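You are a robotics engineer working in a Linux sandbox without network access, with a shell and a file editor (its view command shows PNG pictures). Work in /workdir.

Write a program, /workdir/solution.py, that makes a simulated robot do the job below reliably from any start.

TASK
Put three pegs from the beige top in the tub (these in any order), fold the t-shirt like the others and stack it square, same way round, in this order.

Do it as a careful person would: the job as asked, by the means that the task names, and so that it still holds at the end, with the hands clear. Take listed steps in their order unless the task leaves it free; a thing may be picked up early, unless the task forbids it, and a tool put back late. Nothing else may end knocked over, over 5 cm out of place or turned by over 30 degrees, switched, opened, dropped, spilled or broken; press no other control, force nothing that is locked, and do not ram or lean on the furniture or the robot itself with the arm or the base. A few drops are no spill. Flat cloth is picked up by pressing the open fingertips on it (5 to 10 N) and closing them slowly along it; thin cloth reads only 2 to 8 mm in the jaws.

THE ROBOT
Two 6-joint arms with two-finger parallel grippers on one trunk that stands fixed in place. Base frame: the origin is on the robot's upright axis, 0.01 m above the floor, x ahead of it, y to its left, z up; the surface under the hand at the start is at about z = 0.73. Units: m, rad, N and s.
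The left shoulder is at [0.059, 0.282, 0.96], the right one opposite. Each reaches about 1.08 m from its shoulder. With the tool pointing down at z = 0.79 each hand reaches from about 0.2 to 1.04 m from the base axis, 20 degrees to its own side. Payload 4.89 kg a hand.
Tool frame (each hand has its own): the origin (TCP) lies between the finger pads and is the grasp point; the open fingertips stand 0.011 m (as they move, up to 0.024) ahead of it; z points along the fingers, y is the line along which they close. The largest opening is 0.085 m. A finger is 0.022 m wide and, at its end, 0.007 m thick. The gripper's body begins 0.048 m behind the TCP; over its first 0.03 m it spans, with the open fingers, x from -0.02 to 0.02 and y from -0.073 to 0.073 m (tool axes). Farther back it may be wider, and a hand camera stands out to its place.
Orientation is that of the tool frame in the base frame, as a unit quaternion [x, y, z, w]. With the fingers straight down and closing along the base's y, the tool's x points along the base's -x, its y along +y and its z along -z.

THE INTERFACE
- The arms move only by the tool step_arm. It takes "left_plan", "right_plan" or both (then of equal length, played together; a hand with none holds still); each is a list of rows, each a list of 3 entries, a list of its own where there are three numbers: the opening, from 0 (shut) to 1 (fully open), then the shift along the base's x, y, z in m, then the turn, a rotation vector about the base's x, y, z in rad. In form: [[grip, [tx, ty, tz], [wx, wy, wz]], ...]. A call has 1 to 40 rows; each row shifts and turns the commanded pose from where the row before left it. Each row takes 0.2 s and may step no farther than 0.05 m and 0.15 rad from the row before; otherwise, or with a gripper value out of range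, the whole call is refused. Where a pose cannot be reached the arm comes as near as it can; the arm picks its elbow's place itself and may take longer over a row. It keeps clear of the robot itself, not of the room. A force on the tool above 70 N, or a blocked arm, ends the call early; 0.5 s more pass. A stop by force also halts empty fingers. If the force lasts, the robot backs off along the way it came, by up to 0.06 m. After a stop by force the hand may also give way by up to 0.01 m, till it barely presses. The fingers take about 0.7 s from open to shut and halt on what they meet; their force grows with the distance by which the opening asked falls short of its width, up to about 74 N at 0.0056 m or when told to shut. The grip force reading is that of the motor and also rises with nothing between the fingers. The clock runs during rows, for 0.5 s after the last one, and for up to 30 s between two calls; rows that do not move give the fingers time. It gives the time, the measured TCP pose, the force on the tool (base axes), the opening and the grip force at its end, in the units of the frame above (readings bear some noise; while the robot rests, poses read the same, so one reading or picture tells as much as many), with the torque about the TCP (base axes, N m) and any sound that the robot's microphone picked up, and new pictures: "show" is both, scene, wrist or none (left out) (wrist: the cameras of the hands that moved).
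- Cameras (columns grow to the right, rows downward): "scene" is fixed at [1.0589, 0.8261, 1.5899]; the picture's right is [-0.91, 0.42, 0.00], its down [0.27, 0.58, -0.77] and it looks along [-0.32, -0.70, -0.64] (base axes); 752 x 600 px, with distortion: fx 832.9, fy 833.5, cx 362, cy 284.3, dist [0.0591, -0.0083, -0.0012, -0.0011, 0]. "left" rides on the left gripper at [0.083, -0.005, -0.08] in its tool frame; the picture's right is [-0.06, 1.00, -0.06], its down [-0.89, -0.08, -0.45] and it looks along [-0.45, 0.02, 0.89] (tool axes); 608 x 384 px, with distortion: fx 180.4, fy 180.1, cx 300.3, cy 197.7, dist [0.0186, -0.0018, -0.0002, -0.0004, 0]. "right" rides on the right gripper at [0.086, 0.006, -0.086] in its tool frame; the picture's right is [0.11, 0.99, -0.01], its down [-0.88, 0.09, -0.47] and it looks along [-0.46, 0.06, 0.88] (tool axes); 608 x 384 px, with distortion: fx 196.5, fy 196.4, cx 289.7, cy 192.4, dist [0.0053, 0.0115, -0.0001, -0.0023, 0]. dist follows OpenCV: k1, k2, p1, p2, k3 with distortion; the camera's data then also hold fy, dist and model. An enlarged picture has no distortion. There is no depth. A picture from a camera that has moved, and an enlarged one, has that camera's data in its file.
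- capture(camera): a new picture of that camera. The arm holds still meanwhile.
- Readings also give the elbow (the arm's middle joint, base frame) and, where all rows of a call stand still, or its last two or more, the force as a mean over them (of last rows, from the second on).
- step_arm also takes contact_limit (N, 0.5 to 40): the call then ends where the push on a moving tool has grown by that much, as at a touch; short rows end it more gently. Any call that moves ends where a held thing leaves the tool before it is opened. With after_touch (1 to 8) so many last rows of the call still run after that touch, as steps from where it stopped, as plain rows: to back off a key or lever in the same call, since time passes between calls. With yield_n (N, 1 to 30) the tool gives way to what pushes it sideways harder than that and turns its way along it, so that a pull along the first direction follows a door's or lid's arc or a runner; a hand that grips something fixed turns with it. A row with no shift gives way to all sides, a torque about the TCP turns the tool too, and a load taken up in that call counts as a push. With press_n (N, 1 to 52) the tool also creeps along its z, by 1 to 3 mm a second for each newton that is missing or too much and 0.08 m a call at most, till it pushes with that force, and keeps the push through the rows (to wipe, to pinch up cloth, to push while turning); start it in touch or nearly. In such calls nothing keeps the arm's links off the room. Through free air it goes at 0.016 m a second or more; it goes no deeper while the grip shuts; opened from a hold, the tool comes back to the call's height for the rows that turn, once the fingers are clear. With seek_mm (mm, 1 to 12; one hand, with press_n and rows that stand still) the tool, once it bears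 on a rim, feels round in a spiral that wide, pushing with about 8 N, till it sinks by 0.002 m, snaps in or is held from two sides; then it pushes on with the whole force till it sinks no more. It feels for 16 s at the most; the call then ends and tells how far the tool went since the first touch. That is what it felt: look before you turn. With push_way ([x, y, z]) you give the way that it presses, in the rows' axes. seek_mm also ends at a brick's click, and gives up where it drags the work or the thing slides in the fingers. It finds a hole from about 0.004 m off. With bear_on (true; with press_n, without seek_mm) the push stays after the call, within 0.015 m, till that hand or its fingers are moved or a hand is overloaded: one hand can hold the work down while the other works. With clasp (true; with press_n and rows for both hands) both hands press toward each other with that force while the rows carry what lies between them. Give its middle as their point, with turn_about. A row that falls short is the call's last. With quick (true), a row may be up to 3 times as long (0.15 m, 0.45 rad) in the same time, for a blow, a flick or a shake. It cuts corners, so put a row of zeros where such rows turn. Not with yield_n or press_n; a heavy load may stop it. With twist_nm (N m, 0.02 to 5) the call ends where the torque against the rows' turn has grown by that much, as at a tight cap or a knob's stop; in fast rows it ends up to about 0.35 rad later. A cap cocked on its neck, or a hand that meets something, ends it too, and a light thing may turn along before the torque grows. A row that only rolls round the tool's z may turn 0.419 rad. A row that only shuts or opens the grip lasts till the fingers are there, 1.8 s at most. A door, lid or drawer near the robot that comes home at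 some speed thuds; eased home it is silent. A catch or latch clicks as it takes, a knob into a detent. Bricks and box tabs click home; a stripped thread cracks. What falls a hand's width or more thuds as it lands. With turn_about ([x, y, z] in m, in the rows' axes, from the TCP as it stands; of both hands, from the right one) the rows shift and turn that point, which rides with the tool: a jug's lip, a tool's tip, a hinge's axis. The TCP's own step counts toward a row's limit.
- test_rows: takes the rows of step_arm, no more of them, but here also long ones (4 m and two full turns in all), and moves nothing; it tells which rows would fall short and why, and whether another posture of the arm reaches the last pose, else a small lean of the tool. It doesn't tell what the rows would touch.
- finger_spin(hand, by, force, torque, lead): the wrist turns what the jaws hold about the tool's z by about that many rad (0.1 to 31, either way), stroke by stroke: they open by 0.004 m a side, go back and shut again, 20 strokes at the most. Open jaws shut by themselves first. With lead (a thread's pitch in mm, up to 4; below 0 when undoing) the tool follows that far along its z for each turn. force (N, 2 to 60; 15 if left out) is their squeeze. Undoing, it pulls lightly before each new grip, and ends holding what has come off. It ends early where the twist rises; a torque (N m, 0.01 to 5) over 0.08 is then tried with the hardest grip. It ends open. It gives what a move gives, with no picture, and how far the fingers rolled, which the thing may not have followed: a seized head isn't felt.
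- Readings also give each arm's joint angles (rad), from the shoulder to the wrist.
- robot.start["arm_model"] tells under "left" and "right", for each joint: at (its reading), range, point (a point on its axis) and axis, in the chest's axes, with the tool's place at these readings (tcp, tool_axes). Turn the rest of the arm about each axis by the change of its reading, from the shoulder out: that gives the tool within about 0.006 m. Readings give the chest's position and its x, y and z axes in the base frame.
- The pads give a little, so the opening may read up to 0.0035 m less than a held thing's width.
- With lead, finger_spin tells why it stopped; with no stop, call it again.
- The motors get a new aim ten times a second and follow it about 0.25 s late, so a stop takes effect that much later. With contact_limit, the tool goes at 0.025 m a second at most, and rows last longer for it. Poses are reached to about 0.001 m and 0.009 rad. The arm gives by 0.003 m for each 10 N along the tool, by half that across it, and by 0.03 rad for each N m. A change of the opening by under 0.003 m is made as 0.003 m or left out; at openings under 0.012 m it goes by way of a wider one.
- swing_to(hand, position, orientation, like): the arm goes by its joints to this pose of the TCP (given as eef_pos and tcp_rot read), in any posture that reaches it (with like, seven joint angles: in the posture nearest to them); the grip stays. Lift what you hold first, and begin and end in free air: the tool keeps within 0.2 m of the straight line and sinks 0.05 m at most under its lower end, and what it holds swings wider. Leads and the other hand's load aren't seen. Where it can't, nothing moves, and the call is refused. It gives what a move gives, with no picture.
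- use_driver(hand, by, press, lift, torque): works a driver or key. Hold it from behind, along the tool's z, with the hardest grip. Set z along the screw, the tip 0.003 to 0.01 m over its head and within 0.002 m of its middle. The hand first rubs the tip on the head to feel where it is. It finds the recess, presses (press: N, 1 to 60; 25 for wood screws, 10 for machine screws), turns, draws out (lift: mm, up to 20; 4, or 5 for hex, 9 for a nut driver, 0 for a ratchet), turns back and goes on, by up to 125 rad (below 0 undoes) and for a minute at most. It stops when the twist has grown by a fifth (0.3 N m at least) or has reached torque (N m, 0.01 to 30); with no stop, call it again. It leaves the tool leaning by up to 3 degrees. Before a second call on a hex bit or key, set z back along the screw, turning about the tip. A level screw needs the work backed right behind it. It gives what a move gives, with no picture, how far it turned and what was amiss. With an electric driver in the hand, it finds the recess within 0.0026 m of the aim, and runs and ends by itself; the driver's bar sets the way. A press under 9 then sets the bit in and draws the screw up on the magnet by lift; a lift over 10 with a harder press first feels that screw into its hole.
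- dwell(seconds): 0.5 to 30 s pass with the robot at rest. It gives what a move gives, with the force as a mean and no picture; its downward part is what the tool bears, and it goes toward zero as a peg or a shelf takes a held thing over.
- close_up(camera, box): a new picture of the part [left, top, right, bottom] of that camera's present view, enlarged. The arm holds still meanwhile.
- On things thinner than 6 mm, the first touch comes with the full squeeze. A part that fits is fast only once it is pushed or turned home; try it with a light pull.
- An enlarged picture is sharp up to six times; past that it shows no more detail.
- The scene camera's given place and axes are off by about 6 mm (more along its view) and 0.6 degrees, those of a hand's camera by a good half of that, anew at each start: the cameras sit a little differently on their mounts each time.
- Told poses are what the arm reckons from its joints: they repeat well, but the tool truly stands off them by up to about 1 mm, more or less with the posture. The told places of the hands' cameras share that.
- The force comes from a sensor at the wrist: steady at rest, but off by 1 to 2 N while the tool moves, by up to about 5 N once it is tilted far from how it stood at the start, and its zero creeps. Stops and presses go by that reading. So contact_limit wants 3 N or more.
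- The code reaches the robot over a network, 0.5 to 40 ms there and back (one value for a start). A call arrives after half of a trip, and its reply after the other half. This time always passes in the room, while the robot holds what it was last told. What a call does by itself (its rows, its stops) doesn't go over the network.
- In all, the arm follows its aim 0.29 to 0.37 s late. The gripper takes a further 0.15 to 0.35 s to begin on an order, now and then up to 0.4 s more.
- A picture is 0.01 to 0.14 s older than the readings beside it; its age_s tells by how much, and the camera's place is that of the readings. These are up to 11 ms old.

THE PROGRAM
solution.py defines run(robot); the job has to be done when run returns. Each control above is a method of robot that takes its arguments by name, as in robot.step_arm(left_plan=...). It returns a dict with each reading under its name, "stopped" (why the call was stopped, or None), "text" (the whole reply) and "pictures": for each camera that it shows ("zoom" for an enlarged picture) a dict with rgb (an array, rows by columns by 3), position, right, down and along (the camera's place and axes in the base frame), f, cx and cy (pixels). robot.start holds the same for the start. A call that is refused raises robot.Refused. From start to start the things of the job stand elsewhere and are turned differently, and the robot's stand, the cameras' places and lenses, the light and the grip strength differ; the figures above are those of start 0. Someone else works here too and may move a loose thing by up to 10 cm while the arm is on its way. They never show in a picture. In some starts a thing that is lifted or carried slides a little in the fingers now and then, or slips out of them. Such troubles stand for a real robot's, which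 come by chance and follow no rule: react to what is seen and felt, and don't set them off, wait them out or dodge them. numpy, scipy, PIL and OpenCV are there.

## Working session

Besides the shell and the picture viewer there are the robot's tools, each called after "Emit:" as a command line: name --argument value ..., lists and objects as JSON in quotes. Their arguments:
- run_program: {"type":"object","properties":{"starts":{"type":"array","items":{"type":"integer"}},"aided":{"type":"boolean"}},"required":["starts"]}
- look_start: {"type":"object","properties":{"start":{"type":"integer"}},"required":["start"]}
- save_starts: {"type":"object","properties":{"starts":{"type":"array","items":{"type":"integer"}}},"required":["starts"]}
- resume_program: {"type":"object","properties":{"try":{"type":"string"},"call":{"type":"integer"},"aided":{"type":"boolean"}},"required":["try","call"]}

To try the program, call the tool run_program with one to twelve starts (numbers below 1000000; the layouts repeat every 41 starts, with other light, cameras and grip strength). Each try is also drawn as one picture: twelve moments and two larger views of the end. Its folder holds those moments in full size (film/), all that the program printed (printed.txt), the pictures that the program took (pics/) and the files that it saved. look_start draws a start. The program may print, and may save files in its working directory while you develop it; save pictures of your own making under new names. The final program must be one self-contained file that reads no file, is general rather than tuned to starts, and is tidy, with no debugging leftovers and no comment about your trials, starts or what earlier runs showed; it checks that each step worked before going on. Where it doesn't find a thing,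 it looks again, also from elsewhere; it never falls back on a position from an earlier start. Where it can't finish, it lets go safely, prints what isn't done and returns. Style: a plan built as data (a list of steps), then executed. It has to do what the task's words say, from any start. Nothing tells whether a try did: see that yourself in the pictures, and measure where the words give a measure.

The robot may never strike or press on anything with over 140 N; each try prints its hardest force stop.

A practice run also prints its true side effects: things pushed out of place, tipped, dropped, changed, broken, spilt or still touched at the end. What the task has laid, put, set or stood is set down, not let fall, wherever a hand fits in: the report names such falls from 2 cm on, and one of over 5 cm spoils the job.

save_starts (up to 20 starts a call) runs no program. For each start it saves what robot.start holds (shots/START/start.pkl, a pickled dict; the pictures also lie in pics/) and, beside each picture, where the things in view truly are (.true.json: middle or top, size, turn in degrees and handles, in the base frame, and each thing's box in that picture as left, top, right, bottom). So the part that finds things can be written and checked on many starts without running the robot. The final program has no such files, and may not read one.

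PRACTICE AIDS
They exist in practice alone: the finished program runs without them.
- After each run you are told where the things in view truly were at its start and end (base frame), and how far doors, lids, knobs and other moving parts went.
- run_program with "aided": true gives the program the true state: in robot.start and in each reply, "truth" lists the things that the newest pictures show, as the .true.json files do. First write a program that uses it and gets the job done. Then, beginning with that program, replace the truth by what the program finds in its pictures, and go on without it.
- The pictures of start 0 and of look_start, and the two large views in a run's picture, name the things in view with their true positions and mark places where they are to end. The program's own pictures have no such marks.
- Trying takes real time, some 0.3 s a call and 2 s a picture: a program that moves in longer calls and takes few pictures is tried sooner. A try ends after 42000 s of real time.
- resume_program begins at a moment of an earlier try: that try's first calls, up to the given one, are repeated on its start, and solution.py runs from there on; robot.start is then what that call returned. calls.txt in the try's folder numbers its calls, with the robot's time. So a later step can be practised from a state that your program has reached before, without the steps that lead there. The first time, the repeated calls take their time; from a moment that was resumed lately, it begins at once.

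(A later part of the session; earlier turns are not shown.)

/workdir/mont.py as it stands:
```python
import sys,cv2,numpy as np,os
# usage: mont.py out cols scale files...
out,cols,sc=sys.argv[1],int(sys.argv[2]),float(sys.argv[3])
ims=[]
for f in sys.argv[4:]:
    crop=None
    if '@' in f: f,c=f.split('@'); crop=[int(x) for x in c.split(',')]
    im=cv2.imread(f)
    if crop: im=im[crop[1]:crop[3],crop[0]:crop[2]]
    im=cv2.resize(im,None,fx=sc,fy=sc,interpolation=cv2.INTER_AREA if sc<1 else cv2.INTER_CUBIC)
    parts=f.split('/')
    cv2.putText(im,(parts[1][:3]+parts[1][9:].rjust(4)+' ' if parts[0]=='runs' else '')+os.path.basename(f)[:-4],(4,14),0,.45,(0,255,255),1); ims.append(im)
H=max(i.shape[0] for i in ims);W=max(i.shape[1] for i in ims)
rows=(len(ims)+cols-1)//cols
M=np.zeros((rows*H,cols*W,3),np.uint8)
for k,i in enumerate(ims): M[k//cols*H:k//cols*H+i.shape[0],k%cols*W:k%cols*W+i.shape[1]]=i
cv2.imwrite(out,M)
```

```bash
cd /workdir && sed -n 880,1387p solution.py
```

```text
        return self.holds_peg(hand)

    def jaw_room(self, frame):
        """How far a finger may open along a frame's v before it would land on the tub's rim."""
        u, v = np.abs(frame.local(self.tub.border())).T
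        return np.min(v, where=u < FINGER / 2 + 0.002, initial=0.1) - 0.011

    def shut_on_peg(self, hand, grasp, gap, shut):
        self.arms.move(hand, shifted(grasp, z=0.038), gap=gap)
        self.arms.move(hand, grasp, speed=0.025, contact_limit=6)
        if self.arms.pose(hand)[2] < grasp[2] + 0.005:
            self.arms.set_jaws([hand], shut)

    def draw_peg_clear(self, hand, peg):
        """Takes a peg that lies close along the tub by its ends and draws it away."""
        grasp = self.peg_pose(hand, peg.origin, -0.003, peg.yaw + np.pi / 2)
        self.shut_on_peg(hand, grasp, OPEN, 0.064)
        away = -0.022 * np.sign(peg.local(self.tub.frame.origin)[1]) * peg.v
        self.arms.move(hand, shifted(self.arms.pose(hand), away, 0.001), speed=0.05)
        self.let_go([hand], gap=OPEN)

    def holds_peg(self, hand):
        return 0.0075 < self.arms.gap(hand) < 0.02 and self.arms.squeeze(hand) > 3

    def lay_peg(self, hand, slot):
        """Carries the peg low over the rim and, if the tub is still there, sets it on its floor."""
        for _ in range(4):
            tub = self.tub
            rest = self.peg_pose(hand, tub.frame.at(slot, 0), 0.008, tub.frame.yaw + np.pi / 2)
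            over = leaned(hand, shifted(rest, z=0.037))
            self.arms.move(hand, over)
            if not self.holds_peg(hand):
                return False
            view = self.view(hand, tub.corners(0.04), TUB_HEIGHT, zoom=False)
            yellow = view.morph(view.yellow, cv2.MORPH_OPEN, 0.012)
            within = view.area(yellow & view.inside(tub.corners()))
            astray = view.area(yellow & ~view.inside(tub.corners(0.008)))
            if within > 0.001 and astray < 0.1 * within:
                self.arms.move(hand, rest, speed=0.025, contact_limit=4)
                if self.arms.pose(hand)[2] < rest[2] + 0.015:
                    self.arms.set_jaws([hand], 0.019)
                    self.arms.move(hand, over, speed=0.12)
                    return True
                self.arms.move(hand, over, speed=0.12)
            self.find_tub(tub.frame.origin, hands=(hand,))
        raise Trouble("a peg could not be set in the tub")

    # ------------------------------------------------------------ handling cloth

    def pinch_pose(self, hand, xy, closing, near_yaw=0.0, dip=0.0):
        """Fingertips on the cloth, the jaws closing along a way; dip lowers the hind finger."""
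        yaw = nearest_turn(bearing(closing) + np.pi / 2, near_yaw)
        pose = make_pose(xy, self.z + 0.004, yaw, dip * closing)
        pose = leaned(hand, pose, heading(yaw), span=EASY_STRETCH)
        return leaned(hand, shifted(pose, z=FINGER / 2 * np.sin(length(pose[4:]))), most=1.0)

    def pinch(self, poses, gap, toward):
        """Scoops up an edge of the cloth with each hand at its pose; tells whether all hold some."""
        empty = list(poses)
        if len(poses) == 1:
            self.travel(empty[0], shifted(poses[empty[0]], z=0.025), gap=gap)
        else:
            for hand in HANDS:
                self.arms.park(hand, self.z + 0.09)
            self.arms.follow({hand: [leaned(hand, shifted(poses[hand], z=0.08))] for hand in HANDS}, gap=gap)
        for force in (6, 8, 10):
            self.arms.follow({hand: [shifted(poses[hand], z=0.006)] for hand in empty})
            self.arms.press_and_shut(empty, force, toward)
            empty = [hand for hand in empty if not self.holds_cloth(hand)]
            if not empty:
                return True
            gap += 0.006
            self.arms.follow({hand: [shifted(pose, z=0.025) for pose in (self.arms.pose(hand), poses[hand])]
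                              for hand in empty})
            self.arms.set_jaws(empty, gap)
        self.let_go(list(poses))
        return False

    def holds_cloth(self, *hands):
        return all(0.001 < self.arms.gap(hand) < 0.015 and self.arms.squeeze(hand) > 0.6 for hand in hands)

    def let_go(self, hands, slide=None, height=0.005, gap=0.018):
        """Opens the jaws and rises; a slide at some height off the cloth's edge uncurls that edge."""
        self.arms.set_jaws(hands, gap)
        paths = {}
        for hand in hands:
            off = self.arms.pose(hand)
            if slide is not None:
                off = skimming(leaned(hand, shifted(off, slide)), gap, self.z + height)
            paths[hand] = [off, leaned(hand, shifted(off, z=0.06), most=1.0)]
        self.arms.follow(paths, speed=0.12)

    def slide(self, spot, height, shift):
        """Slides the shirt over the table under the open fingertips."""
        lie = self.lie
        hand, ends = handiest(lambda hand: [self.pinch_pose(hand, xy, lie.v) for xy in (spot, spot + shift)])
        lean = max((pose[4:] for pose in ends), key=length)
        over = make_pose(spot, self.z + height, nearest_turn(lie.yaw, 0), lean)
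        self.travel(hand, over, gap=0.07)
        self.arms.move(hand, shifted(over, z=-height - 0.01), speed=0.025, contact_limit=3)
        end = shifted(self.arms.pose(hand), shift)
        self.arms.move(hand, end, leaned(hand, shifted(end, z=0.06)), speed=0.07)
        self.lie = Frame(lie.origin + shift, lie.yaw)

    def comb(self, *ends):
        """Draws the fingertips along just above the flat shirt, which rolls open a flap lying on it."""
        ends = self.lie.world(ends)
        upright = [make_pose(xy, self.z, nearest_turn(bearing(ends[1] - ends[0]), 0)) for xy in ends]
        hand, poses = handiest(lambda hand: [leaned(hand, pose, span=EASY_STRETCH) for pose in upright])
        first, last = (skimming(pose, 0.012, self.z + 0.0082) for pose in poses)
        self.travel(hand, shifted(first, z=0.03), gap=0.012)
        self.arms.move(hand, first, last, leaned(hand, shifted(last, z=0.06)), speed=0.1)

    def comb_cuff(self, side, begin, end):
        end = min(end, self.room(self.lie, side, 0.08, 0.15) - 0.02)
        self.comb((0.108, side * begin), (0.115, side * end))

    def room(self, frame, side, near, far):
        """How far the table is free of tub and pile to one side of a frame's u axis."""
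        u, v = frame.local(np.vstack([self.tub.border(), self.pile.border()])).T
        return np.min(side * v, where=(u > near) & (u < far) & (side * v > 0), initial=0.3)

    def free_range(self, frame):
        """How far the spread shirt may shift to the right and to the left of a frame."""
        parts = ((0.03, 0.14, CUFF_TOP[1]), (0.14, 0.19, 0.2), (0.19, 0.4, HALF_BODY + 0.02))
        return [side * min(self.room(frame, side, near, far) - half for near, far, half in parts)
                for side in (-1, 1)]

    # ------------------------------------------------------------ turning the shirt over

    def look_at_front(self):
        """Finds how the shirt lies face up and gives its outline."""
        region = Frame(self.shirt_at, self.table.yaw).box(-0.22, 0.2, -0.24, 0.24)
        view, blob = self.find("shirt", region, above=self.shirt_at - 0.1 * self.table.u)
        self.shirt_at = view.xy[blob].mean(0)
        self.lie = fit_shirt(view, blob, self.table.yaw + np.pi)
        return self.lie.local(view.outline(blob))

    def open_hem(self):
        """Combs out a corner of the hem that lies turned over."""
        corners = np.array([(SHIRT_LENGTH, -HALF_BODY), (SHIRT_LENGTH, HALF_BODY)])
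        for _ in range(4):
            edge = self.look_at_front()
            folds = [edge[np.linalg.norm(edge - corner, axis=1).argmin()] for corner in corners]
            corner, fold = max(zip(corners, folds), key=lambda pair: length(pair[0] - pair[1]))
            depth = length(corner - fold)
            if depth < 0.028:
                return
            out = (corner - fold) / depth
            self.comb(fold - (depth + 0.025) * out, corner + 0.015 * out)
        raise Trouble("the hem does not lie open")

    def open_cuffs(self):
        """Combs out a cuff that lies turned over; a whole sleeve falls open as the shirt is lifted."""
        edge = self.look_at_front()
        for side, _ in product((1, -1), range(2)):
            folds = spans(edge * [1, side], [0.085, 0.11])[:, 1]
            if folds.min() > 0.142 and folds.max() < OPEN_CUFF:
                self.comb_cuff(side, 2 * folds.min() - CUFF_TOP[1] - 0.017, 0.21)
                edge = self.look_at_front()

    def take_hem(self):
        """Lifts the hem a little with a hand near each of its corners."""
        for _ in range(4):
            edge, lie = self.look_at_front(), self.lie
            margin = self.table.local(lie.world(edge))[:, 0].min()
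            if margin < 0.012:
                self.slide(lie.at(0.15, 0), 0.025, (0.03 - margin) * self.table.u)
                continue
            poses = {}
            for hand in HANDS:
                v = -SIDE[hand] * HEM_GRIP
                spot = lie.at(spans(edge[:, ::-1], [v])[0, 1] - 0.005, v)
                poses[hand] = self.pinch_pose(hand, spot, -lie.u, -SIDE[hand] * np.pi / 2, dip=0.06)
            if self.pinch(poses, 0.03, -lie.u):
                self.arms.follow({hand: [shifted(poses[hand], z=0.07)] for hand in HANDS}, speed=0.15)
                if self.holds_cloth(*HANDS):
                    return
                back = {hand: [shifted(poses[hand], 0.02 * lie.u, 0.012)] for hand in HANDS}
                self.arms.follow(back, speed=0.1)
                self.let_go(HANDS, SLIDE_OFF * lie.u)
        raise Trouble("the hem was not caught")

    def lane(self):
        """Where to lay the turned shirt: between pile and tub, near both arms."""
        lane = self.table.moved(0.025, self.table.local(self.shirt_at)[1])
        right, left = self.free_range(lane)
        return lane.moved(0, max(left - 0.035, min(left - 0.01, (left + right) / 2)))

    def turn_over(self):
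        """Hangs the shirt by its hem before the table's edge and draws it back on, face down."""
        def at(hand, u, height):
            place, yaw = lane.at(u, SIDE[hand] * HEM_GRIP), lane.yaw - SIDE[hand] * np.pi / 2
            return leaned(hand, make_pose(place, self.z + height, yaw))

        def through(stations, speed):
            self.arms.follow({hand: [at(hand, *station) for station in stations] for hand in HANDS}, speed)

        self.take_hem()
        lane, end = self.lane(), SHIRT_LENGTH - 0.028
        while end > 0.2 and not all(reaches(hand, at(hand, end + SLIDE_OFF, 0.02)) for hand in HANDS):
            end -= 0.005
        through([(0.055, 0.15), (0.025, 0.3), (-0.105, 0.37), (-0.095, 0.22)], 0.2)
        through([(0.025, 0.2), (0.155, 0.124), (end - 0.03, 0.03), (end, 0.016)], 0.08)
        self.let_go(HANDS, SLIDE_OFF * lane.u)
        self.lie = lane.moved(end + 0.028 - SHIRT_LENGTH)

    def look_at_back(self):
        """Finds how the turned shirt lies and gives its outline; only its front has stripes."""
        view, blob = self.find("shirt", self.lie.world(OUTLINE * [1.15, 1.1] - [0.03, 0]))
        self.lie = fit_shirt(view, blob, self.lie.yaw)
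        if view.red[view.inside(self.lie.box(0.08, SHIRT_LENGTH, -HALF_BODY, HALF_BODY))].mean() < 0.8:
            raise Trouble("the shirt does not lie spread on its face")
        return self.lie.local(view.outline(blob))

    def settle(self):
        """Slides the shirt till it lies clear of the table's edge, the tub and the pile."""
        for attempt in range(3):
            edge, lie = self.look_at_back(), self.lie
            margin = self.table.local(lie.at(0, np.array([-0.06, 0.06])))[:, 0].min()
            right, left = self.free_range(lie.moved(max(0.02 - margin, 0)))
            ahead = 0.025 - margin if margin < 0.008 else 0.0
            aside = min(left - 0.01, (left + right) / 2) if min(left, -right) < 0.005 else 0.0
            shift = ahead * lie.u + np.clip(aside, -0.04, 0.04) * lie.v
            if length(shift) < 0.012 or attempt == 2:
                return edge
            self.slide(lie.at(0.175, 0) + 0.07 * shift / length(shift), 0.015, shift)

    def spread_sleeves(self):
        """Combs open the cuffs that have flopped over; one that lies underneath is left as it is."""
        edge = self.look_at_back()
        for side in (1, -1):
            for reach in (0.145, 0.21, 0.21):
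                if (spans(edge * [1, side], [0.11, 0.135])[:, 1] > [OPEN_CUFF, OPEN_CUFF - 0.015]).all():
                    break
                before = self.lie
                self.comb_cuff(side, 0.1, reach)
                edge = self.look_at_back()
                dragged = side * before.local(self.lie.at(0.11, 0))[1]
                if dragged > 0.015:
                    edge = self.settle()
                    break

    # ------------------------------------------------------------ folding

    def outline(self, half_width):
        """The outline of the shirt at its full length, in the frame it lies in."""
        view, blob = self.find("shirt", self.lie.box(-0.03, 0.39, -half_width, half_width), 0.008,
                               above=self.lie.at(0.16, 0), lowest=0.3)
        edge = self.lie.local(view.outline(blob))
        hem = edge[edge[:, 0] > 0.3, 1]
        if not hem.min(initial=0) < 0 < hem.max(initial=0):
            raise Trouble("the shirt no longer lies straight")
        return edge

    def fold_sides(self):
        """Turns in whatever lies beyond the fold lines, and looks after each move."""
        edge = self.outline(CUFF_TOP[1] + 0.03)
        for side, part in product((1, -1), (self.sleeve_fold, self.hem_fold)):
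            for attempt in range(4):
                fold = part(side, edge * [1, side])
                if fold is None:
                    break
                if attempt == 3:
                    raise Trouble("the sides do not stay folded")
                self.turn_in(side, *fold)
                edge = self.outline(np.abs(edge[:, 1]).max() + 0.03)
        self.lie = fit_folded(self.lie.world(edge), self.lie.yaw).near_end()

    def sleeve_fold(self, side, points):
        """Where and how deeply to take a sleeve that is still out, where to lay it, and how high to go."""
        upper = points[points[:, 0] < 0.19]
        cuff = spans(points, [CUFF_GRIP])[0, 1]
        u, v = (CUFF_GRIP, cuff) if cuff > 0.115 else upper[upper[:, 1].argmax()]
        if v < 0.11:
            return None
        v = min(v, self.room(self.lie, side, u - 0.025, u + 0.025) - 0.033)
        line = self.pile.width / 2 + (0.01 if side > 0 else 0.007)
        slack = np.interp(v, (0.14, 0.19), (0.0, 0.012))
        bite = np.clip(v - HALF_BODY, 0.014, 0.026)
        return (u, v), bite, (u, 2 * line - v + bite + slack), max(v - bite - 0.078, 0.045)

    def hem_fold(self, _side, points):
        """The same for a corner of the hem that has not come along with its sleeve."""
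        u = points[points[:, 1] > 0, 0].max() - 0.025
        lower = points[(points[:, 0] > 0.27) & (points[:, 0] < u)]
        edge = lower[(lower @ [0.3, 1]).argmax()]
        if edge[1] < 0.103:
            return None
        return edge, 0.024, (u, self.pile.width - HALF_BODY + 0.024), 0.04

    def turn_in(self, side, edge, bite, goal, rise):
        """Scoops up the cloth at a point of its edge and lays it over toward the middle."""
        lie, gap = self.lie, bite + 0.01
        inward = -side * lie.v
        spot = lie.at(edge[0], side * (edge[1] - bite + gap / 2))
        end = make_pose(lie.at(goal[0], side * goal[1]), self.z + 0.03, lie.yaw, -0.8 * inward)
        hand, (grasp, _) = handiest(lambda hand: [self.pinch_pose(hand, spot, inward, dip=0.05), end])
        if not self.pinch({hand: grasp}, gap, inward):
            return
        held = self.arms.pose(hand)
        arc = [shifted(held + (end - held) * (1 - cos) / 2, 0.17 * rise * sin * inward, rise * sin)
               for cos, sin in heading(np.linspace(0, np.pi, 9)[1:]).T]
        self.arms.move(hand, *[leaned(hand, pose) for pose in arc], speed=0.14)
        self.let_go([hand], 0.045 * inward, 0.012)

    def shoulder_pose(self, hand, grip, frame, u, height, lean=0.0):
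        """A grip is how far down the shirt and how far aside the hand holds its shoulder."""
        deeper, v = grip
        pose = make_pose(frame.at(u + (deeper if lean >= 0 else -deeper), v), self.z + height,
                         frame.yaw - SIDE[hand] * np.pi / 2, lean * frame.u - 0.08 * SIDE[hand] * frame.v)
        return leaned(hand, leaned(hand, pose, frame.v, most=0.3 + abs(lean)), frame.u)

    def carry_shoulders(self, grips, frame, stations):
        """Takes both shoulders through stations (u, height, lean); tells whether they are still held."""
        self.arms.follow({hand: [self.shoulder_pose(hand, grip, frame, *station) for station in stations]
                          for hand, grip in grips.items()}, speed=0.12)
        return self.holds_cloth(*HANDS)

    def take_shoulders(self):
        """Takes the strip by the corners beside its collar and gives each hand's grip."""
        for _ in range(4):
            points = self.lie.world(self.outline(0.12))
            lie = self.lie = fit_folded(points, self.lie.yaw).near_end()
            margin = self.table.local(lie.origin)[0]
            if margin < 0.008:
                self.slide(lie.at(0.24, 0), 0.03, (0.03 - margin) * lie.u)
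                continue
            edge = lie.local(points)
            asides = spans(edge, [0.045])[0, ::-1] + [-0.014, 0.014]
            slants = np.clip(spans(edge[:, ::-1], asides)[:, 0] - 0.009, 0, 0.03)
            grips = dict(zip(HANDS, zip(slants, asides)))
            poses = {hand: self.shoulder_pose(hand, grips[hand], lie, 0.016, 0.006, 0.06) for hand in HANDS}
            if self.pinch(poses, 0.044, lie.u):
                if self.carry_shoulders(grips, lie, [(0.025, 0.02)]):
                    return grips
                self.let_go(HANDS, -0.02 * lie.u)
        raise Trouble("the shoulders were not caught")

    def fold_half(self):
        """Lays the shoulders over on the hem, by a low way that keeps the sleeves from swinging open."""
        grips = self.take_shoulders()
        taut = (grips["left"][1] - grips["right"][1]) / 2 + 0.002
        grips = {hand: (grips[hand][0], SIDE[hand] * taut) for hand in HANDS}
        hem = self.lie.moved(0.25 - self.table.local(self.lie.origin)[0])
        if not self.carry_shoulders(grips, hem, [(-0.315, 0.03), (-0.255, 0.11), (-0.2, 0.14)]):
            raise Trouble("a shoulder slipped from the fingers")
        hem = self.find_hem(hem)
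        self.carry_shoulders(grips, hem, [(-0.125, 0.122, -0.1), (-0.068, 0.086, -0.3),
                                          (-0.032, 0.054, -0.4), (-0.024, 0.035, -0.4)])
        self.let_go(HANDS, 0.05 * hem.u, 0.016, gap=0.025)
        self.lie = hem.moved(-0.16)
        self.packet = self.look_at_packet()
        if np.abs(np.subtract(self.packet[1:], self.pile[1:])).max() > 0.04:
            raise Trouble("the shirt has not folded to the size of the others")

    def find_hem(self, expected):
        """The middle of the strip's hem; each hand's camera sees the corner on its side."""
        corners = []
        for hand in HANDS:
            view = self.view(hand, expected.box(-0.08, 0.04, -0.1, 0.1), 0.008, zoom=False)
            blob = view.shirt()
            if blob is None:
                return expected
            points = expected.local(view.outline(blob)) * [1, SIDE[hand]]
            end = spans(points[:, ::-1], [0.04])[0, 1]
            corners.append((end, SIDE[hand] * spans(points, [end - 0.03])[0, 1]))
        u, v = np.clip(np.mean(corners, 0), -0.025, 0.025)
        return expected.moved(u, v, v / 0.2)

    def look_at_packet(self):
        region = self.lie.box(-0.03, 0.21, -0.12, 0.12)
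        view, blob = self.find("shirt", region, 0.016, hands=("right",), lowest=0.3)
        packet = fit_folded(view.outline(blob), self.lie.yaw)
        self.lie = packet.near_end()
        return packet

    # ------------------------------------------------------------ stacking

    def stacking_ways(self, overhang, skew, pitch, steep):
        """Poses to take the packet by its fold, lift it over the pile, lay it down and leave it.

        The hand is turned by skew against the packet.  It points below the level by pitch
        as it takes hold and by steep as it lets go.  The packet hangs from the fingers, so
        it is lowered beyond the pile's collar end and laid back over the pile in an arc.
        Cloth bulges round the lower finger, so that one stays put as the jaws part and is
        then drawn out along its length.
        """
        def at(frame, u, height, nose_down, back=0.0):
            level = make_pose((0, 0), 0, frame.yaw + skew - np.pi / 2, np.pi / 2 * heading(frame.yaw + skew))
            turned = pose_of(np.zeros(3), Rotation.from_rotvec([*(nose_down * frame.v), 0]) * attitude(level))
            place = frame.at(u, 0.015 * np.sin(skew)) - back * heading(frame.yaw + skew * np.cos(nose_down))
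            return make_pose(place, self.z + height, nearest_turn(turned[3], level[3], 2 * np.pi), turned[4:])

        lie, pile, top = self.lie, self.pile.frame, PILE_HEIGHT
        bite = min(overhang - 0.003 - FINGER / 2 * abs(np.sin(skew)), 0.042)
        end = bite - self.packet.length / 2 - 0.004
        beyond = 0.115 + 0.035 * max(steep - 0.8, 0)
        take = [at(lie, bite, 0.12, pitch, bite + 0.02),
                at(lie, bite, 0.014, pitch, bite + 0.02),
                at(lie, bite, 0.014, pitch)]
        lift = [at(lie, bite + 0.02, 0.075, pitch),
                at(lie, bite + 0.05, top + 0.19, pitch),
                at(pile, beyond, top + 0.19, steep - 0.22)]
        lay = [at(pile, beyond, top + 0.12, steep - 0.19),
               at(pile, 0.06, top + 0.102, steep - 0.15),
               at(pile, 0.01, top + 0.078, steep - 0.1),
               at(pile, end + 0.02, top + 0.046, steep),
               at(pile, end, top + 0.022, steep)]
        ahead, high = end + PARTED / 2 * np.sin(steep), top + 0.022 + PARTED / 2 * max(np.cos(steep), 0.3)
        back, up = (bite + 0.025) * heading(min(steep, 1.3))
        leave = [at(pile, ahead, high, steep),
                 at(pile, ahead, high + up, steep, back),
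                 at(pile, ahead, top + 0.15, max(steep, 1.2), back)]
        return take, lift, lay, leave

    def choose_ways(self, overhang):
        """The straightest and most level ways of stacking that the arm can follow."""
        choices = product(np.arange(-3, 3) * 0.15, (0.12, 0.27, 0.42), (0.44, 0.8, 1.1, 1.3, 1.5, 1.65, 1.8))
        for choice in sorted(choices, key=lambda choice: np.abs(choice) @ [1, 1.1, 0.7]):
            ways = self.stacking_ways(overhang, *choice)
            if self.arms.can_follow("right", [pose for way in ways for pose in way]):
                return ways
        raise Trouble("the arm cannot bring the shirt to the pile")

    def take_packet(self):
        """Slides the fold out over the table's edge and takes it by its faces; gives the ways on."""
        for _ in range(4):
            overhang = -self.table.local(self.lie.origin)[0]
            if overhang < 0.025:
                self.slide(self.lie.at(0.08, 0), 0.045, (overhang - OVERHANG) * self.lie.u)
            seen = self.look_at_packet()
            self.lie = seen.frame.moved(seen.length / 2 - max(seen.length, self.packet.length - 0.006))
            overhang = -self.table.local(self.lie.origin)[0]
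            if overhang < 0.025:
                continue
            take, *ways_on = self.choose_ways(overhang)
            self.arms.move("right", *take[:2], gap=OPEN)
            self.arms.move("right", take[2], speed=0.06)
            self.arms.set_jaws(["right"], 0)
            if self.holds_cloth("right"):
                return ways_on
            self.arms.set_jaws(["right"], OPEN)
            self.arms.move("right", take[1], take[0])
        raise Trouble("the folded shirt was not caught")

    def stack(self):
        self.find_pile(self.pile.frame.origin)
        lift, lay, leave = self.take_packet()
        self.arms.move("right", *lift, speed=0.14)
        if not self.holds_cloth("right"):
            raise Trouble("the folded shirt slipped from the fingers")
        self.arms.move("right", *lay, speed=0.08)
        self.arms.open_while_moving("right", leave[0], PARTED)
        self.arms.move("right", *leave[1:], speed=0.08)

    def check_stack(self):
        """Compares the edges of the laid shirt with those of the pile."""
        pile = self.pile
        view, blob = self.find("shirt", pile.corners(0.04), PILE_HEIGHT + 0.018, hands=("right",), lowest=0.3)
        edge = pile.frame.local(view.outline(blob))
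        beyond = np.array([-edge.min(0), edge.max(0)]) - [pile.length / 2, pile.width / 2]
        if np.abs(beyond).max() > 0.025:
            raise Trouble("the shirt does not lie square on the pile")
        print(f"The shirt is stacked, its edges within {1000 * np.abs(beyond).max():.0f} mm of the pile's.")

    def stand_clear(self):
        """Sets down on the table whatever is still held and takes the hands away."""
        arms = self.arms
        held = {hand: arms.pose(hand) for hand in HANDS
                if arms.asked_gap[hand] + 0.001 < arms.gap(hand) < 0.02 and arms.squeeze(hand) > 1}
        if held and self.table:
            shift = max(0.0, *(0.2 - self.table.local(pose[:2])[0] for pose in held.values())) * self.table.u
            ways = {hand: [leaned(hand, shifted(pose, shift, drop)) for drop in (0, self.z + 0.008 - pose[2])]
                    for hand, pose in held.items()}
            arms.follow(ways, contact_limit=5)
            self.let_go(list(held), gap=0.025)
        for hand in HANDS:
            arms.park(hand, self.z + 0.15)


PLAN = [
    ("look the table over", Job.survey),
    ("put the three pegs in the tub", Job.stow_pegs),
    ("open out the shirt's hem", Job.open_hem),
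    ("open out its cuffs", Job.open_cuffs),
    ("turn the shirt face down", Job.turn_over),
    ("lay it clear for folding", Job.settle),
    ("spread its sleeves", Job.spread_sleeves),
    ("fold its sides in", Job.fold_sides),
    ("fold the collar over to the hem", Job.fold_half),
    ("stack the shirt on the pile", Job.stack),
    ("make sure that it lies square", Job.check_stack),
]


def run(robot):
    job = Job(robot)
    for index, (_, step) in enumerate(PLAN):
        try:
            step(job)
        except (Trouble, ValueError, robot.Refused) as trouble:
            print(f"Stopped: {trouble}. Not done: {'; '.join(name for name, _ in PLAN[index:])}.")
            break
    try:
        job.stand_clear()
    except (Trouble, robot.Refused) as trouble:
        print(f"The hands could not be taken clear: {trouble}.")
```

Emit:
run_program --starts '[20,21,22,23,24,25,26,27,28,29]'

```text
start 20: the program ran to its end; ended at 371 s after 187 calls; force stops 0; side effects: none; picture: runs/097_start20/film.png
truly, at the start (base frame, m): peg middle [0.749, 0.03, 0.744], turned -83.0 degrees; shirt tub top [0.885, 0.038, 0.743], turned -108.0 degrees; peg middle [0.77, -0.079, 0.744], turned -114.0 degrees; peg middle [0.805, 0.114, 0.744], turned -71.0 degrees; striped t-shirt middle [0.844, -0.256, 0.742], its own corners (two of the hem, then the upper outer ends) [[0.67, -0.114, 0.741], [0.659, -0.383, 0.743], [0.93, -0.458, 0.741], [0.951, -0.069, 0.74]], the middle of its top edge [0.996, -0.247, 0.74], 100% lying open; tub middle [0.885, 0.038, 0.755], turned -108.0 degrees; folded blue t-shirt middle [0.685, -0.574, 0.768]; folded green t-shirt middle [0.687, -0.582, 0.748]
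truly, at the end (base frame, m): peg middle [0.909, 0.034, 0.748], turned -108.0 degrees; shirt tub top [0.885, 0.038, 0.743], turned -108.0 degrees; peg middle [0.889, 0.04, 0.748], turned -108.0 degrees; peg middle [0.866, 0.045, 0.748], turned -109.0 degrees; striped t-shirt middle [0.67, -0.566, 0.793], its own corners (two of the hem, then the upper outer ends) [[0.747, -0.586, 0.79], [0.723, -0.63, 0.792], [0.676, -0.571, 0.787], [0.658, -0.604, 0.794]], the middle of its top edge [0.745, -0.603, 0.801], 27% lying open; folded blue t-shirt middle [0.684, -0.573, 0.767]; folded green t-shirt middle [0.687, -0.582, 0.748]
The shirt is stacked, its edges within 6 mm of the pile's.

start 21: the program ran to its end; ended at 376 s after 198 calls; force stops 0; side effects: none; picture: runs/097_start21/film.png
truly, at the start (base frame, m): peg middle [0.754, -0.009, 0.737], turned -70.0 degrees; shirt tub top [0.897, -0.065, 0.736], turned -110.0 degrees; peg middle [0.725, -0.164, 0.737], turned -140.0 degrees; peg middle [0.81, -0.021, 0.737], turned -101.0 degrees; striped t-shirt middle [0.807, -0.36, 0.735], its own corners (two of the hem, then the upper outer ends) [[0.649, -0.197, 0.735], [0.605, -0.463, 0.737], [0.859, -0.581, 0.736], [0.927, -0.168, 0.736]], the middle of its top edge [0.965, -0.386, 0.734], 100% lying open; folded blue t-shirt middle [0.675, -0.68, 0.762]; folded green t-shirt middle [0.675, -0.689, 0.742]
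truly, at the end (base frame, m): peg middle [0.922, -0.07, 0.741], turned -111.0 degrees; shirt tub top [0.897, -0.065, 0.736], turned -110.0 degrees; peg middle [0.902, -0.063, 0.741], turned -111.0 degrees; peg middle [0.88, -0.053, 0.741], turned -110.0 degrees; striped t-shirt middle [0.66, -0.669, 0.786], its own corners (two of the hem, then the upper outer ends) [[0.737, -0.705, 0.786], [0.709, -0.728, 0.782], [0.625, -0.656, 0.779], [0.657, -0.673, 0.794]], the middle of its top edge [0.691, -0.741, 0.783], 26% lying open
The shirt is stacked, its edges within 11 mm of the pile's.

start 22: the program ran to its end; ended at 510 s after 230 calls; force stops 0; side effects: none; picture: runs/097_start22/film.png
truly, at the start (base frame, m): peg middle [0.812, -0.012, 0.744], turned -78.0 degrees; shirt tub top [0.881, -0.084, 0.744], turned -106.0 degrees; peg middle [0.809, -0.176, 0.744], turned -121.0 degrees; peg middle [0.777, -0.147, 0.744], turned -106.0 degrees; striped t-shirt middle [0.816, -0.361, 0.742], its own corners (two of the hem, then the upper outer ends) [[0.649, -0.205, 0.742], [0.765, -0.377, 0.758], [0.867, -0.583, 0.742], [0.928, -0.17, 0.742]], the middle of its top edge [0.97, -0.387, 0.741], 97% lying open
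truly, at the end (base frame, m): peg middle [0.906, -0.089, 0.749], turned -105.0 degrees; shirt tub top [0.882, -0.084, 0.744], turned -106.0 degrees; peg middle [0.886, -0.083, 0.749], turned -106.0 degrees; peg middle [0.863, -0.076, 0.749], turned -106.0 degrees; striped t-shirt middle [0.732, -0.677, 0.794], its own corners (two of the hem, then the upper outer ends) [[0.812, -0.716, 0.79], [0.777, -0.735, 0.793], [0.709, -0.699, 0.787], [0.716, -0.687, 0.801]], the middle of its top edge [0.774, -0.736, 0.796], 25% lying open
The shirt is stacked, its edges within 9 mm of the pile's.

start 23: the program ran to its end; ended at 370 s after 188 calls; force stops 0; side effects: none; picture: runs/097_start23/film.png
truly, at the start (base frame, m): peg middle [0.774, 0.078, 0.74], turned -90.0 degrees; shirt tub top [0.852, 0.157, 0.74], turned -82.0 degrees; peg middle [0.697, 0.192, 0.74], turned -114.0 degrees; peg middle [0.746, 0.216, 0.74], turned -69.0 degrees; striped t-shirt middle [0.844, -0.14, 0.738], its own corners (two of the hem, then the upper outer ends) [[0.652, -0.034, 0.747], [0.678, -0.292, 0.737], [0.955, -0.338, 0.739], [0.906, 0.077, 0.737]], the middle of its top edge [1.004, -0.121, 0.737], 100% lying open; tub middle [0.852, 0.157, 0.752], turned -82.0 degrees; folded blue t-shirt middle [0.751, -0.401, 0.765]
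truly, at the end (base frame, m): peg middle [0.877, 0.159, 0.745], turned -82.0 degrees; shirt tub top [0.852, 0.157, 0.74], turned -82.0 degrees; peg middle [0.858, 0.157, 0.745], turned -82.0 degrees; peg middle [0.833, 0.153, 0.745], turned -82.0 degrees; striped t-shirt middle [0.736, -0.402, 0.787], its own corners (two of the hem, then the upper outer ends) [[0.809, -0.372, 0.785], [0.814, -0.413, 0.786], [0.77, -0.428, 0.783], [0.72, -0.392, 0.784]], the middle of its top edge [0.814, -0.374, 0.789], 27% lying open; folded blue t-shirt middle [0.75, -0.401, 0.764]; folded green t-shirt middle [0.758, -0.406, 0.745]
The shirt is stacked, its edges within 6 mm of the pile's.

start 24: the program ran to its end; ended at 364 s after 190 calls; force stops 0; side effects: none; picture: runs/097_start24/film.png
truly, at the start (base frame, m): peg middle [0.757, 0.19, 0.744], turned -67.0 degrees; shirt tub top [0.844, 0.218, 0.742], turned -89.0 degrees; peg middle [0.735, 0.288, 0.744], turned -66.0 degrees; peg middle [0.767, 0.096, 0.744], turned -64.0 degrees; striped t-shirt middle [0.861, -0.074, 0.741], its own corners (two of the hem, then the upper outer ends) [[0.66, 0.03, 0.74], [0.702, -0.235, 0.743], [0.98, -0.267, 0.742], [0.915, 0.146, 0.742]], the middle of its top edge [1.02, -0.049, 0.74], 100% lying open; tub middle [0.844, 0.218, 0.754], turned -89.0 degrees; folded blue t-shirt middle [0.833, -0.414, 0.767]; folded green t-shirt middle [0.841, -0.411, 0.748]
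truly, at the end (base frame, m): peg middle [0.869, 0.214, 0.748], turned -91.0 degrees; shirt tub top [0.844, 0.218, 0.742], turned -89.0 degrees; peg middle [0.849, 0.216, 0.748], turned -88.0 degrees; peg middle [0.823, 0.215, 0.748], turned -88.0 degrees; striped t-shirt middle [0.83, -0.422, 0.792], its own corners (two of the hem, then the upper outer ends) [[0.833, -0.325, 0.791], [0.897, -0.344, 0.789], [0.853, -0.428, 0.785], [0.863, -0.439, 0.794]], the middle of its top edge [0.855, -0.342, 0.812], 24% lying open
The shirt is stacked, its edges within 5 mm of the pile's.

start 25: the program ran to its end; ended at 358 s after 187 calls; force stops 0; side effects: none; picture: runs/097_start25/film.png
truly, at the start (base frame, m): peg middle [0.771, -0.028, 0.742], turned -111.0 degrees; shirt tub top [0.858, -0.068, 0.741], turned -103.0 degrees; peg middle [0.735, -0.129, 0.742], turned -120.0 degrees; peg middle [0.779, -0.164, 0.742], turned -97.0 degrees; striped t-shirt middle [0.786, -0.345, 0.74], its own corners (two of the hem, then the upper outer ends) [[0.749, -0.295, 0.752], [0.58, -0.441, 0.743], [0.835, -0.562, 0.74], [0.901, -0.15, 0.739]], the middle of its top edge [0.94, -0.367, 0.739], 97% lying open; folded blue t-shirt middle [0.72, -0.658, 0.766]; folded green t-shirt middle [0.726, -0.663, 0.746]
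truly, at the end (base frame, m): peg middle [0.884, -0.068, 0.746], turned -102.0 degrees; shirt tub top [0.858, -0.068, 0.741], turned -103.0 degrees; peg middle [0.862, -0.063, 0.746], turned -103.0 degrees; peg middle [0.84, -0.056, 0.746], turned -103.0 degrees; striped t-shirt middle [0.712, -0.658, 0.791], its own corners (two of the hem, then the upper outer ends) [[0.794, -0.642, 0.796], [0.799, -0.684, 0.797], [0.725, -0.662, 0.785], [0.712, -0.71, 0.791]], the middle of its top edge [0.79, -0.645, 0.8], 25% lying open
The shirt is stacked, its edges within 2 mm of the pile's.

start 26: the program ran to its end; ended at 446 s after 207 calls; force stops 0; side effects: none; picture: runs/097_start26/film.png
truly, at the start (base frame, m): peg middle [0.74, -0.139, 0.752], turned -126.0 degrees; shirt tub top [0.869, -0.07, 0.751], turned -103.0 degrees; peg middle [0.786, -0.033, 0.752], turned -80.0 degrees; peg middle [0.7, 0.014, 0.752], turned -100.0 degrees; striped t-shirt middle [0.783, -0.347, 0.75], its own corners (two of the hem, then the upper outer ends) [[0.627, -0.193, 0.749], [0.591, -0.46, 0.75], [0.755, -0.447, 0.768], [0.907, -0.161, 0.75]], the middle of its top edge [0.941, -0.38, 0.751], 95% lying open; folded blue t-shirt middle [0.653, -0.666, 0.776]; folded green t-shirt middle [0.651, -0.674, 0.756]
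truly, at the end (base frame, m): peg middle [0.895, -0.073, 0.756], turned -102.0 degrees; shirt tub top [0.869, -0.07, 0.751], turned -103.0 degrees; peg middle [0.873, -0.071, 0.756], turned -103.0 degrees; peg middle [0.848, -0.066, 0.756], turned -102.0 degrees; striped t-shirt middle [0.647, -0.66, 0.804], its own corners (two of the hem, then the upper outer ends) [[0.709, -0.72, 0.796], [0.637, -0.74, 0.789], [0.598, -0.693, 0.787], [0.623, -0.67, 0.818]], the middle of its top edge [0.682, -0.727, 0.807], 24% lying open; folded blue t-shirt middle [0.653, -0.665, 0.775]
The shirt is stacked, its edges within 3 mm of the pile's.

start 27: the program ran to its end; ended at 330 s after 167 calls; force stops 0; side effects: none; picture: runs/097_start27/film.png
truly, at the start (base frame, m): peg middle [0.758, 0.255, 0.743], turned -106.0 degrees; shirt tub top [0.869, 0.221, 0.743], turned -80.0 degrees; peg middle [0.773, 0.149, 0.743], turned -85.0 degrees; peg middle [0.682, 0.186, 0.743], turned -62.0 degrees; striped t-shirt middle [0.866, -0.079, 0.741], its own corners (two of the hem, then the upper outer ends) [[0.665, 0.026, 0.741], [0.707, -0.24, 0.743], [0.985, -0.272, 0.742], [0.92, 0.141, 0.742]], the middle of its top edge [1.025, -0.054, 0.74], 100% lying open; tub middle [0.869, 0.221, 0.755], turned -80.0 degrees; folded blue t-shirt middle [0.932, -0.401, 0.768]; folded green t-shirt middle [0.934, -0.409, 0.748]
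truly, at the end (base frame, m): peg middle [0.892, 0.22, 0.747], turned -79.0 degrees; shirt tub top [0.869, 0.221, 0.743], turned -80.0 degrees; peg middle [0.871, 0.218, 0.747], turned -79.0 degrees; peg middle [0.846, 0.215, 0.747], turned -78.0 degrees; striped t-shirt middle [0.923, -0.394, 0.795], its own corners (two of the hem, then the upper outer ends) [[1.031, -0.41, 0.79], [0.976, -0.437, 0.803], [0.922, -0.434, 0.787], [0.918, -0.42, 0.807]], the middle of its top edge [0.997, -0.427, 0.806], 25% lying open
The shirt is stacked, its edges within 14 mm of the pile's.

start 28: the program ran to its end; ended at 302 s after 159 calls; force stops 0; side effects: none; picture: runs/097_start28/film.png
truly, at the start (base frame, m): peg middle [0.781, 0.063, 0.745], turned -139.0 degrees; shirt tub top [0.868, 0.169, 0.745], turned -89.0 degrees; peg middle [0.778, 0.201, 0.745], turned -73.0 degrees; peg middle [0.7, 0.201, 0.745], turned -125.0 degrees; striped t-shirt middle [0.855, -0.108, 0.745], its own corners (two of the hem, then the upper outer ends) [[0.664, -0.008, 0.743], [0.696, -0.275, 0.747], [0.87, -0.129, 0.763], [0.924, 0.096, 0.744]], the middle of its top edge [1.019, -0.104, 0.742], 91% lying open; tub middle [0.868, 0.169, 0.757], turned -89.0 degrees; folded blue t-shirt middle [0.852, -0.42, 0.77]; folded green t-shirt middle [0.859, -0.424, 0.75]
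truly, at the end (base frame, m): peg middle [0.892, 0.168, 0.75], turned -90.0 degrees; shirt tub top [0.868, 0.169, 0.745], turned -89.0 degrees; peg middle [0.873, 0.169, 0.75], turned -89.0 degrees; peg middle [0.847, 0.169, 0.75], turned -90.0 degrees; striped t-shirt middle [0.838, -0.427, 0.796], its own corners (two of the hem, then the upper outer ends) [[0.914, -0.338, 0.788], [0.9, -0.422, 0.791], [0.866, -0.392, 0.801], [0.856, -0.465, 0.792]], the middle of its top edge [0.922, -0.406, 0.793], 27% lying open
The shirt is stacked, its edges within 19 mm of the pile's.

start 29: the program ran to its end; ended at 331 s after 174 calls; force stops 0; side effects: none; picture: runs/097_start29/film.png
truly, at the start (base frame, m): peg middle [0.669, 0.288, 0.751], turned -49.0 degrees; shirt tub top [0.835, 0.269, 0.749], turned -77.0 degrees; peg middle [0.701, 0.318, 0.751], turned -67.0 degrees; peg middle [0.744, 0.233, 0.751], turned -101.0 degrees; striped t-shirt middle [0.854, -0.032, 0.748], its own corners (two of the hem, then the upper outer ends) [[0.766, 0.03, 0.762], [0.697, -0.194, 0.75], [0.978, -0.22, 0.748], [0.894, 0.189, 0.747]], the middle of its top edge [1.009, 0.0, 0.747], 100% lying open; folded blue t-shirt middle [0.798, -0.372, 0.774]; folded green t-shirt middle [0.806, -0.371, 0.755]; tub middle [0.835, 0.269, 0.762], turned -77.0 degrees
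truly, at the end (base frame, m): peg middle [0.859, 0.276, 0.755], turned -77.0 degrees; shirt tub top [0.835, 0.269, 0.749], turned -77.0 degrees; peg middle [0.838, 0.271, 0.755], turned -77.0 degrees; peg middle [0.815, 0.265, 0.755], turned -77.0 degrees; striped t-shirt middle [0.787, -0.383, 0.802], its own corners (two of the hem, then the upper outer ends) [[0.81, -0.286, 0.787], [0.882, -0.354, 0.8], [0.782, -0.341, 0.802], [0.823, -0.404, 0.8]], the middle of its top edge [0.837, -0.309, 0.803], 27% lying open; folded blue t-shirt middle [0.798, -0.373, 0.774]
The shirt is stacked, its edges within 18 mm of the pile's.
```

```bash
cd /workdir; rm -f pics/m0.png; files=""; for s in 20 21 22 23 24 25 26 27 28 29; do f=$(ls runs/097_start$s/pics/*.png | tail -1); files="$files $f"; done; echo $files; python3 mont.py pics/m0.png 3 1.0 $files; ls runs/097_start28 runs/097_start28/film
```

```text
runs/097_start20/pics/223_zoom.png runs/097_start21/pics/235_zoom.png runs/097_start22/pics/271_zoom.png runs/097_start23/pics/224_zoom.png runs/097_start24/pics/225_zoom.png runs/097_start25/pics/221_zoom.png runs/097_start26/pics/246_zoom.png runs/097_start27/pics/201_zoom.png runs/097_start28/pics/190_zoom.png runs/097_start29/pics/207_zoom.png
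runs/097_start28:
calls.txt
film
film.png
pics
printed.txt
solution.py

runs/097_start28/film:
00_0s.png
01_19s.png
02_42s.png
03_64s.png
04_84s.png
05_104s.png
06_132s.png
07_160s.png
08_190s.png
09_228s.png
10_269s.png
11_302s.png
```

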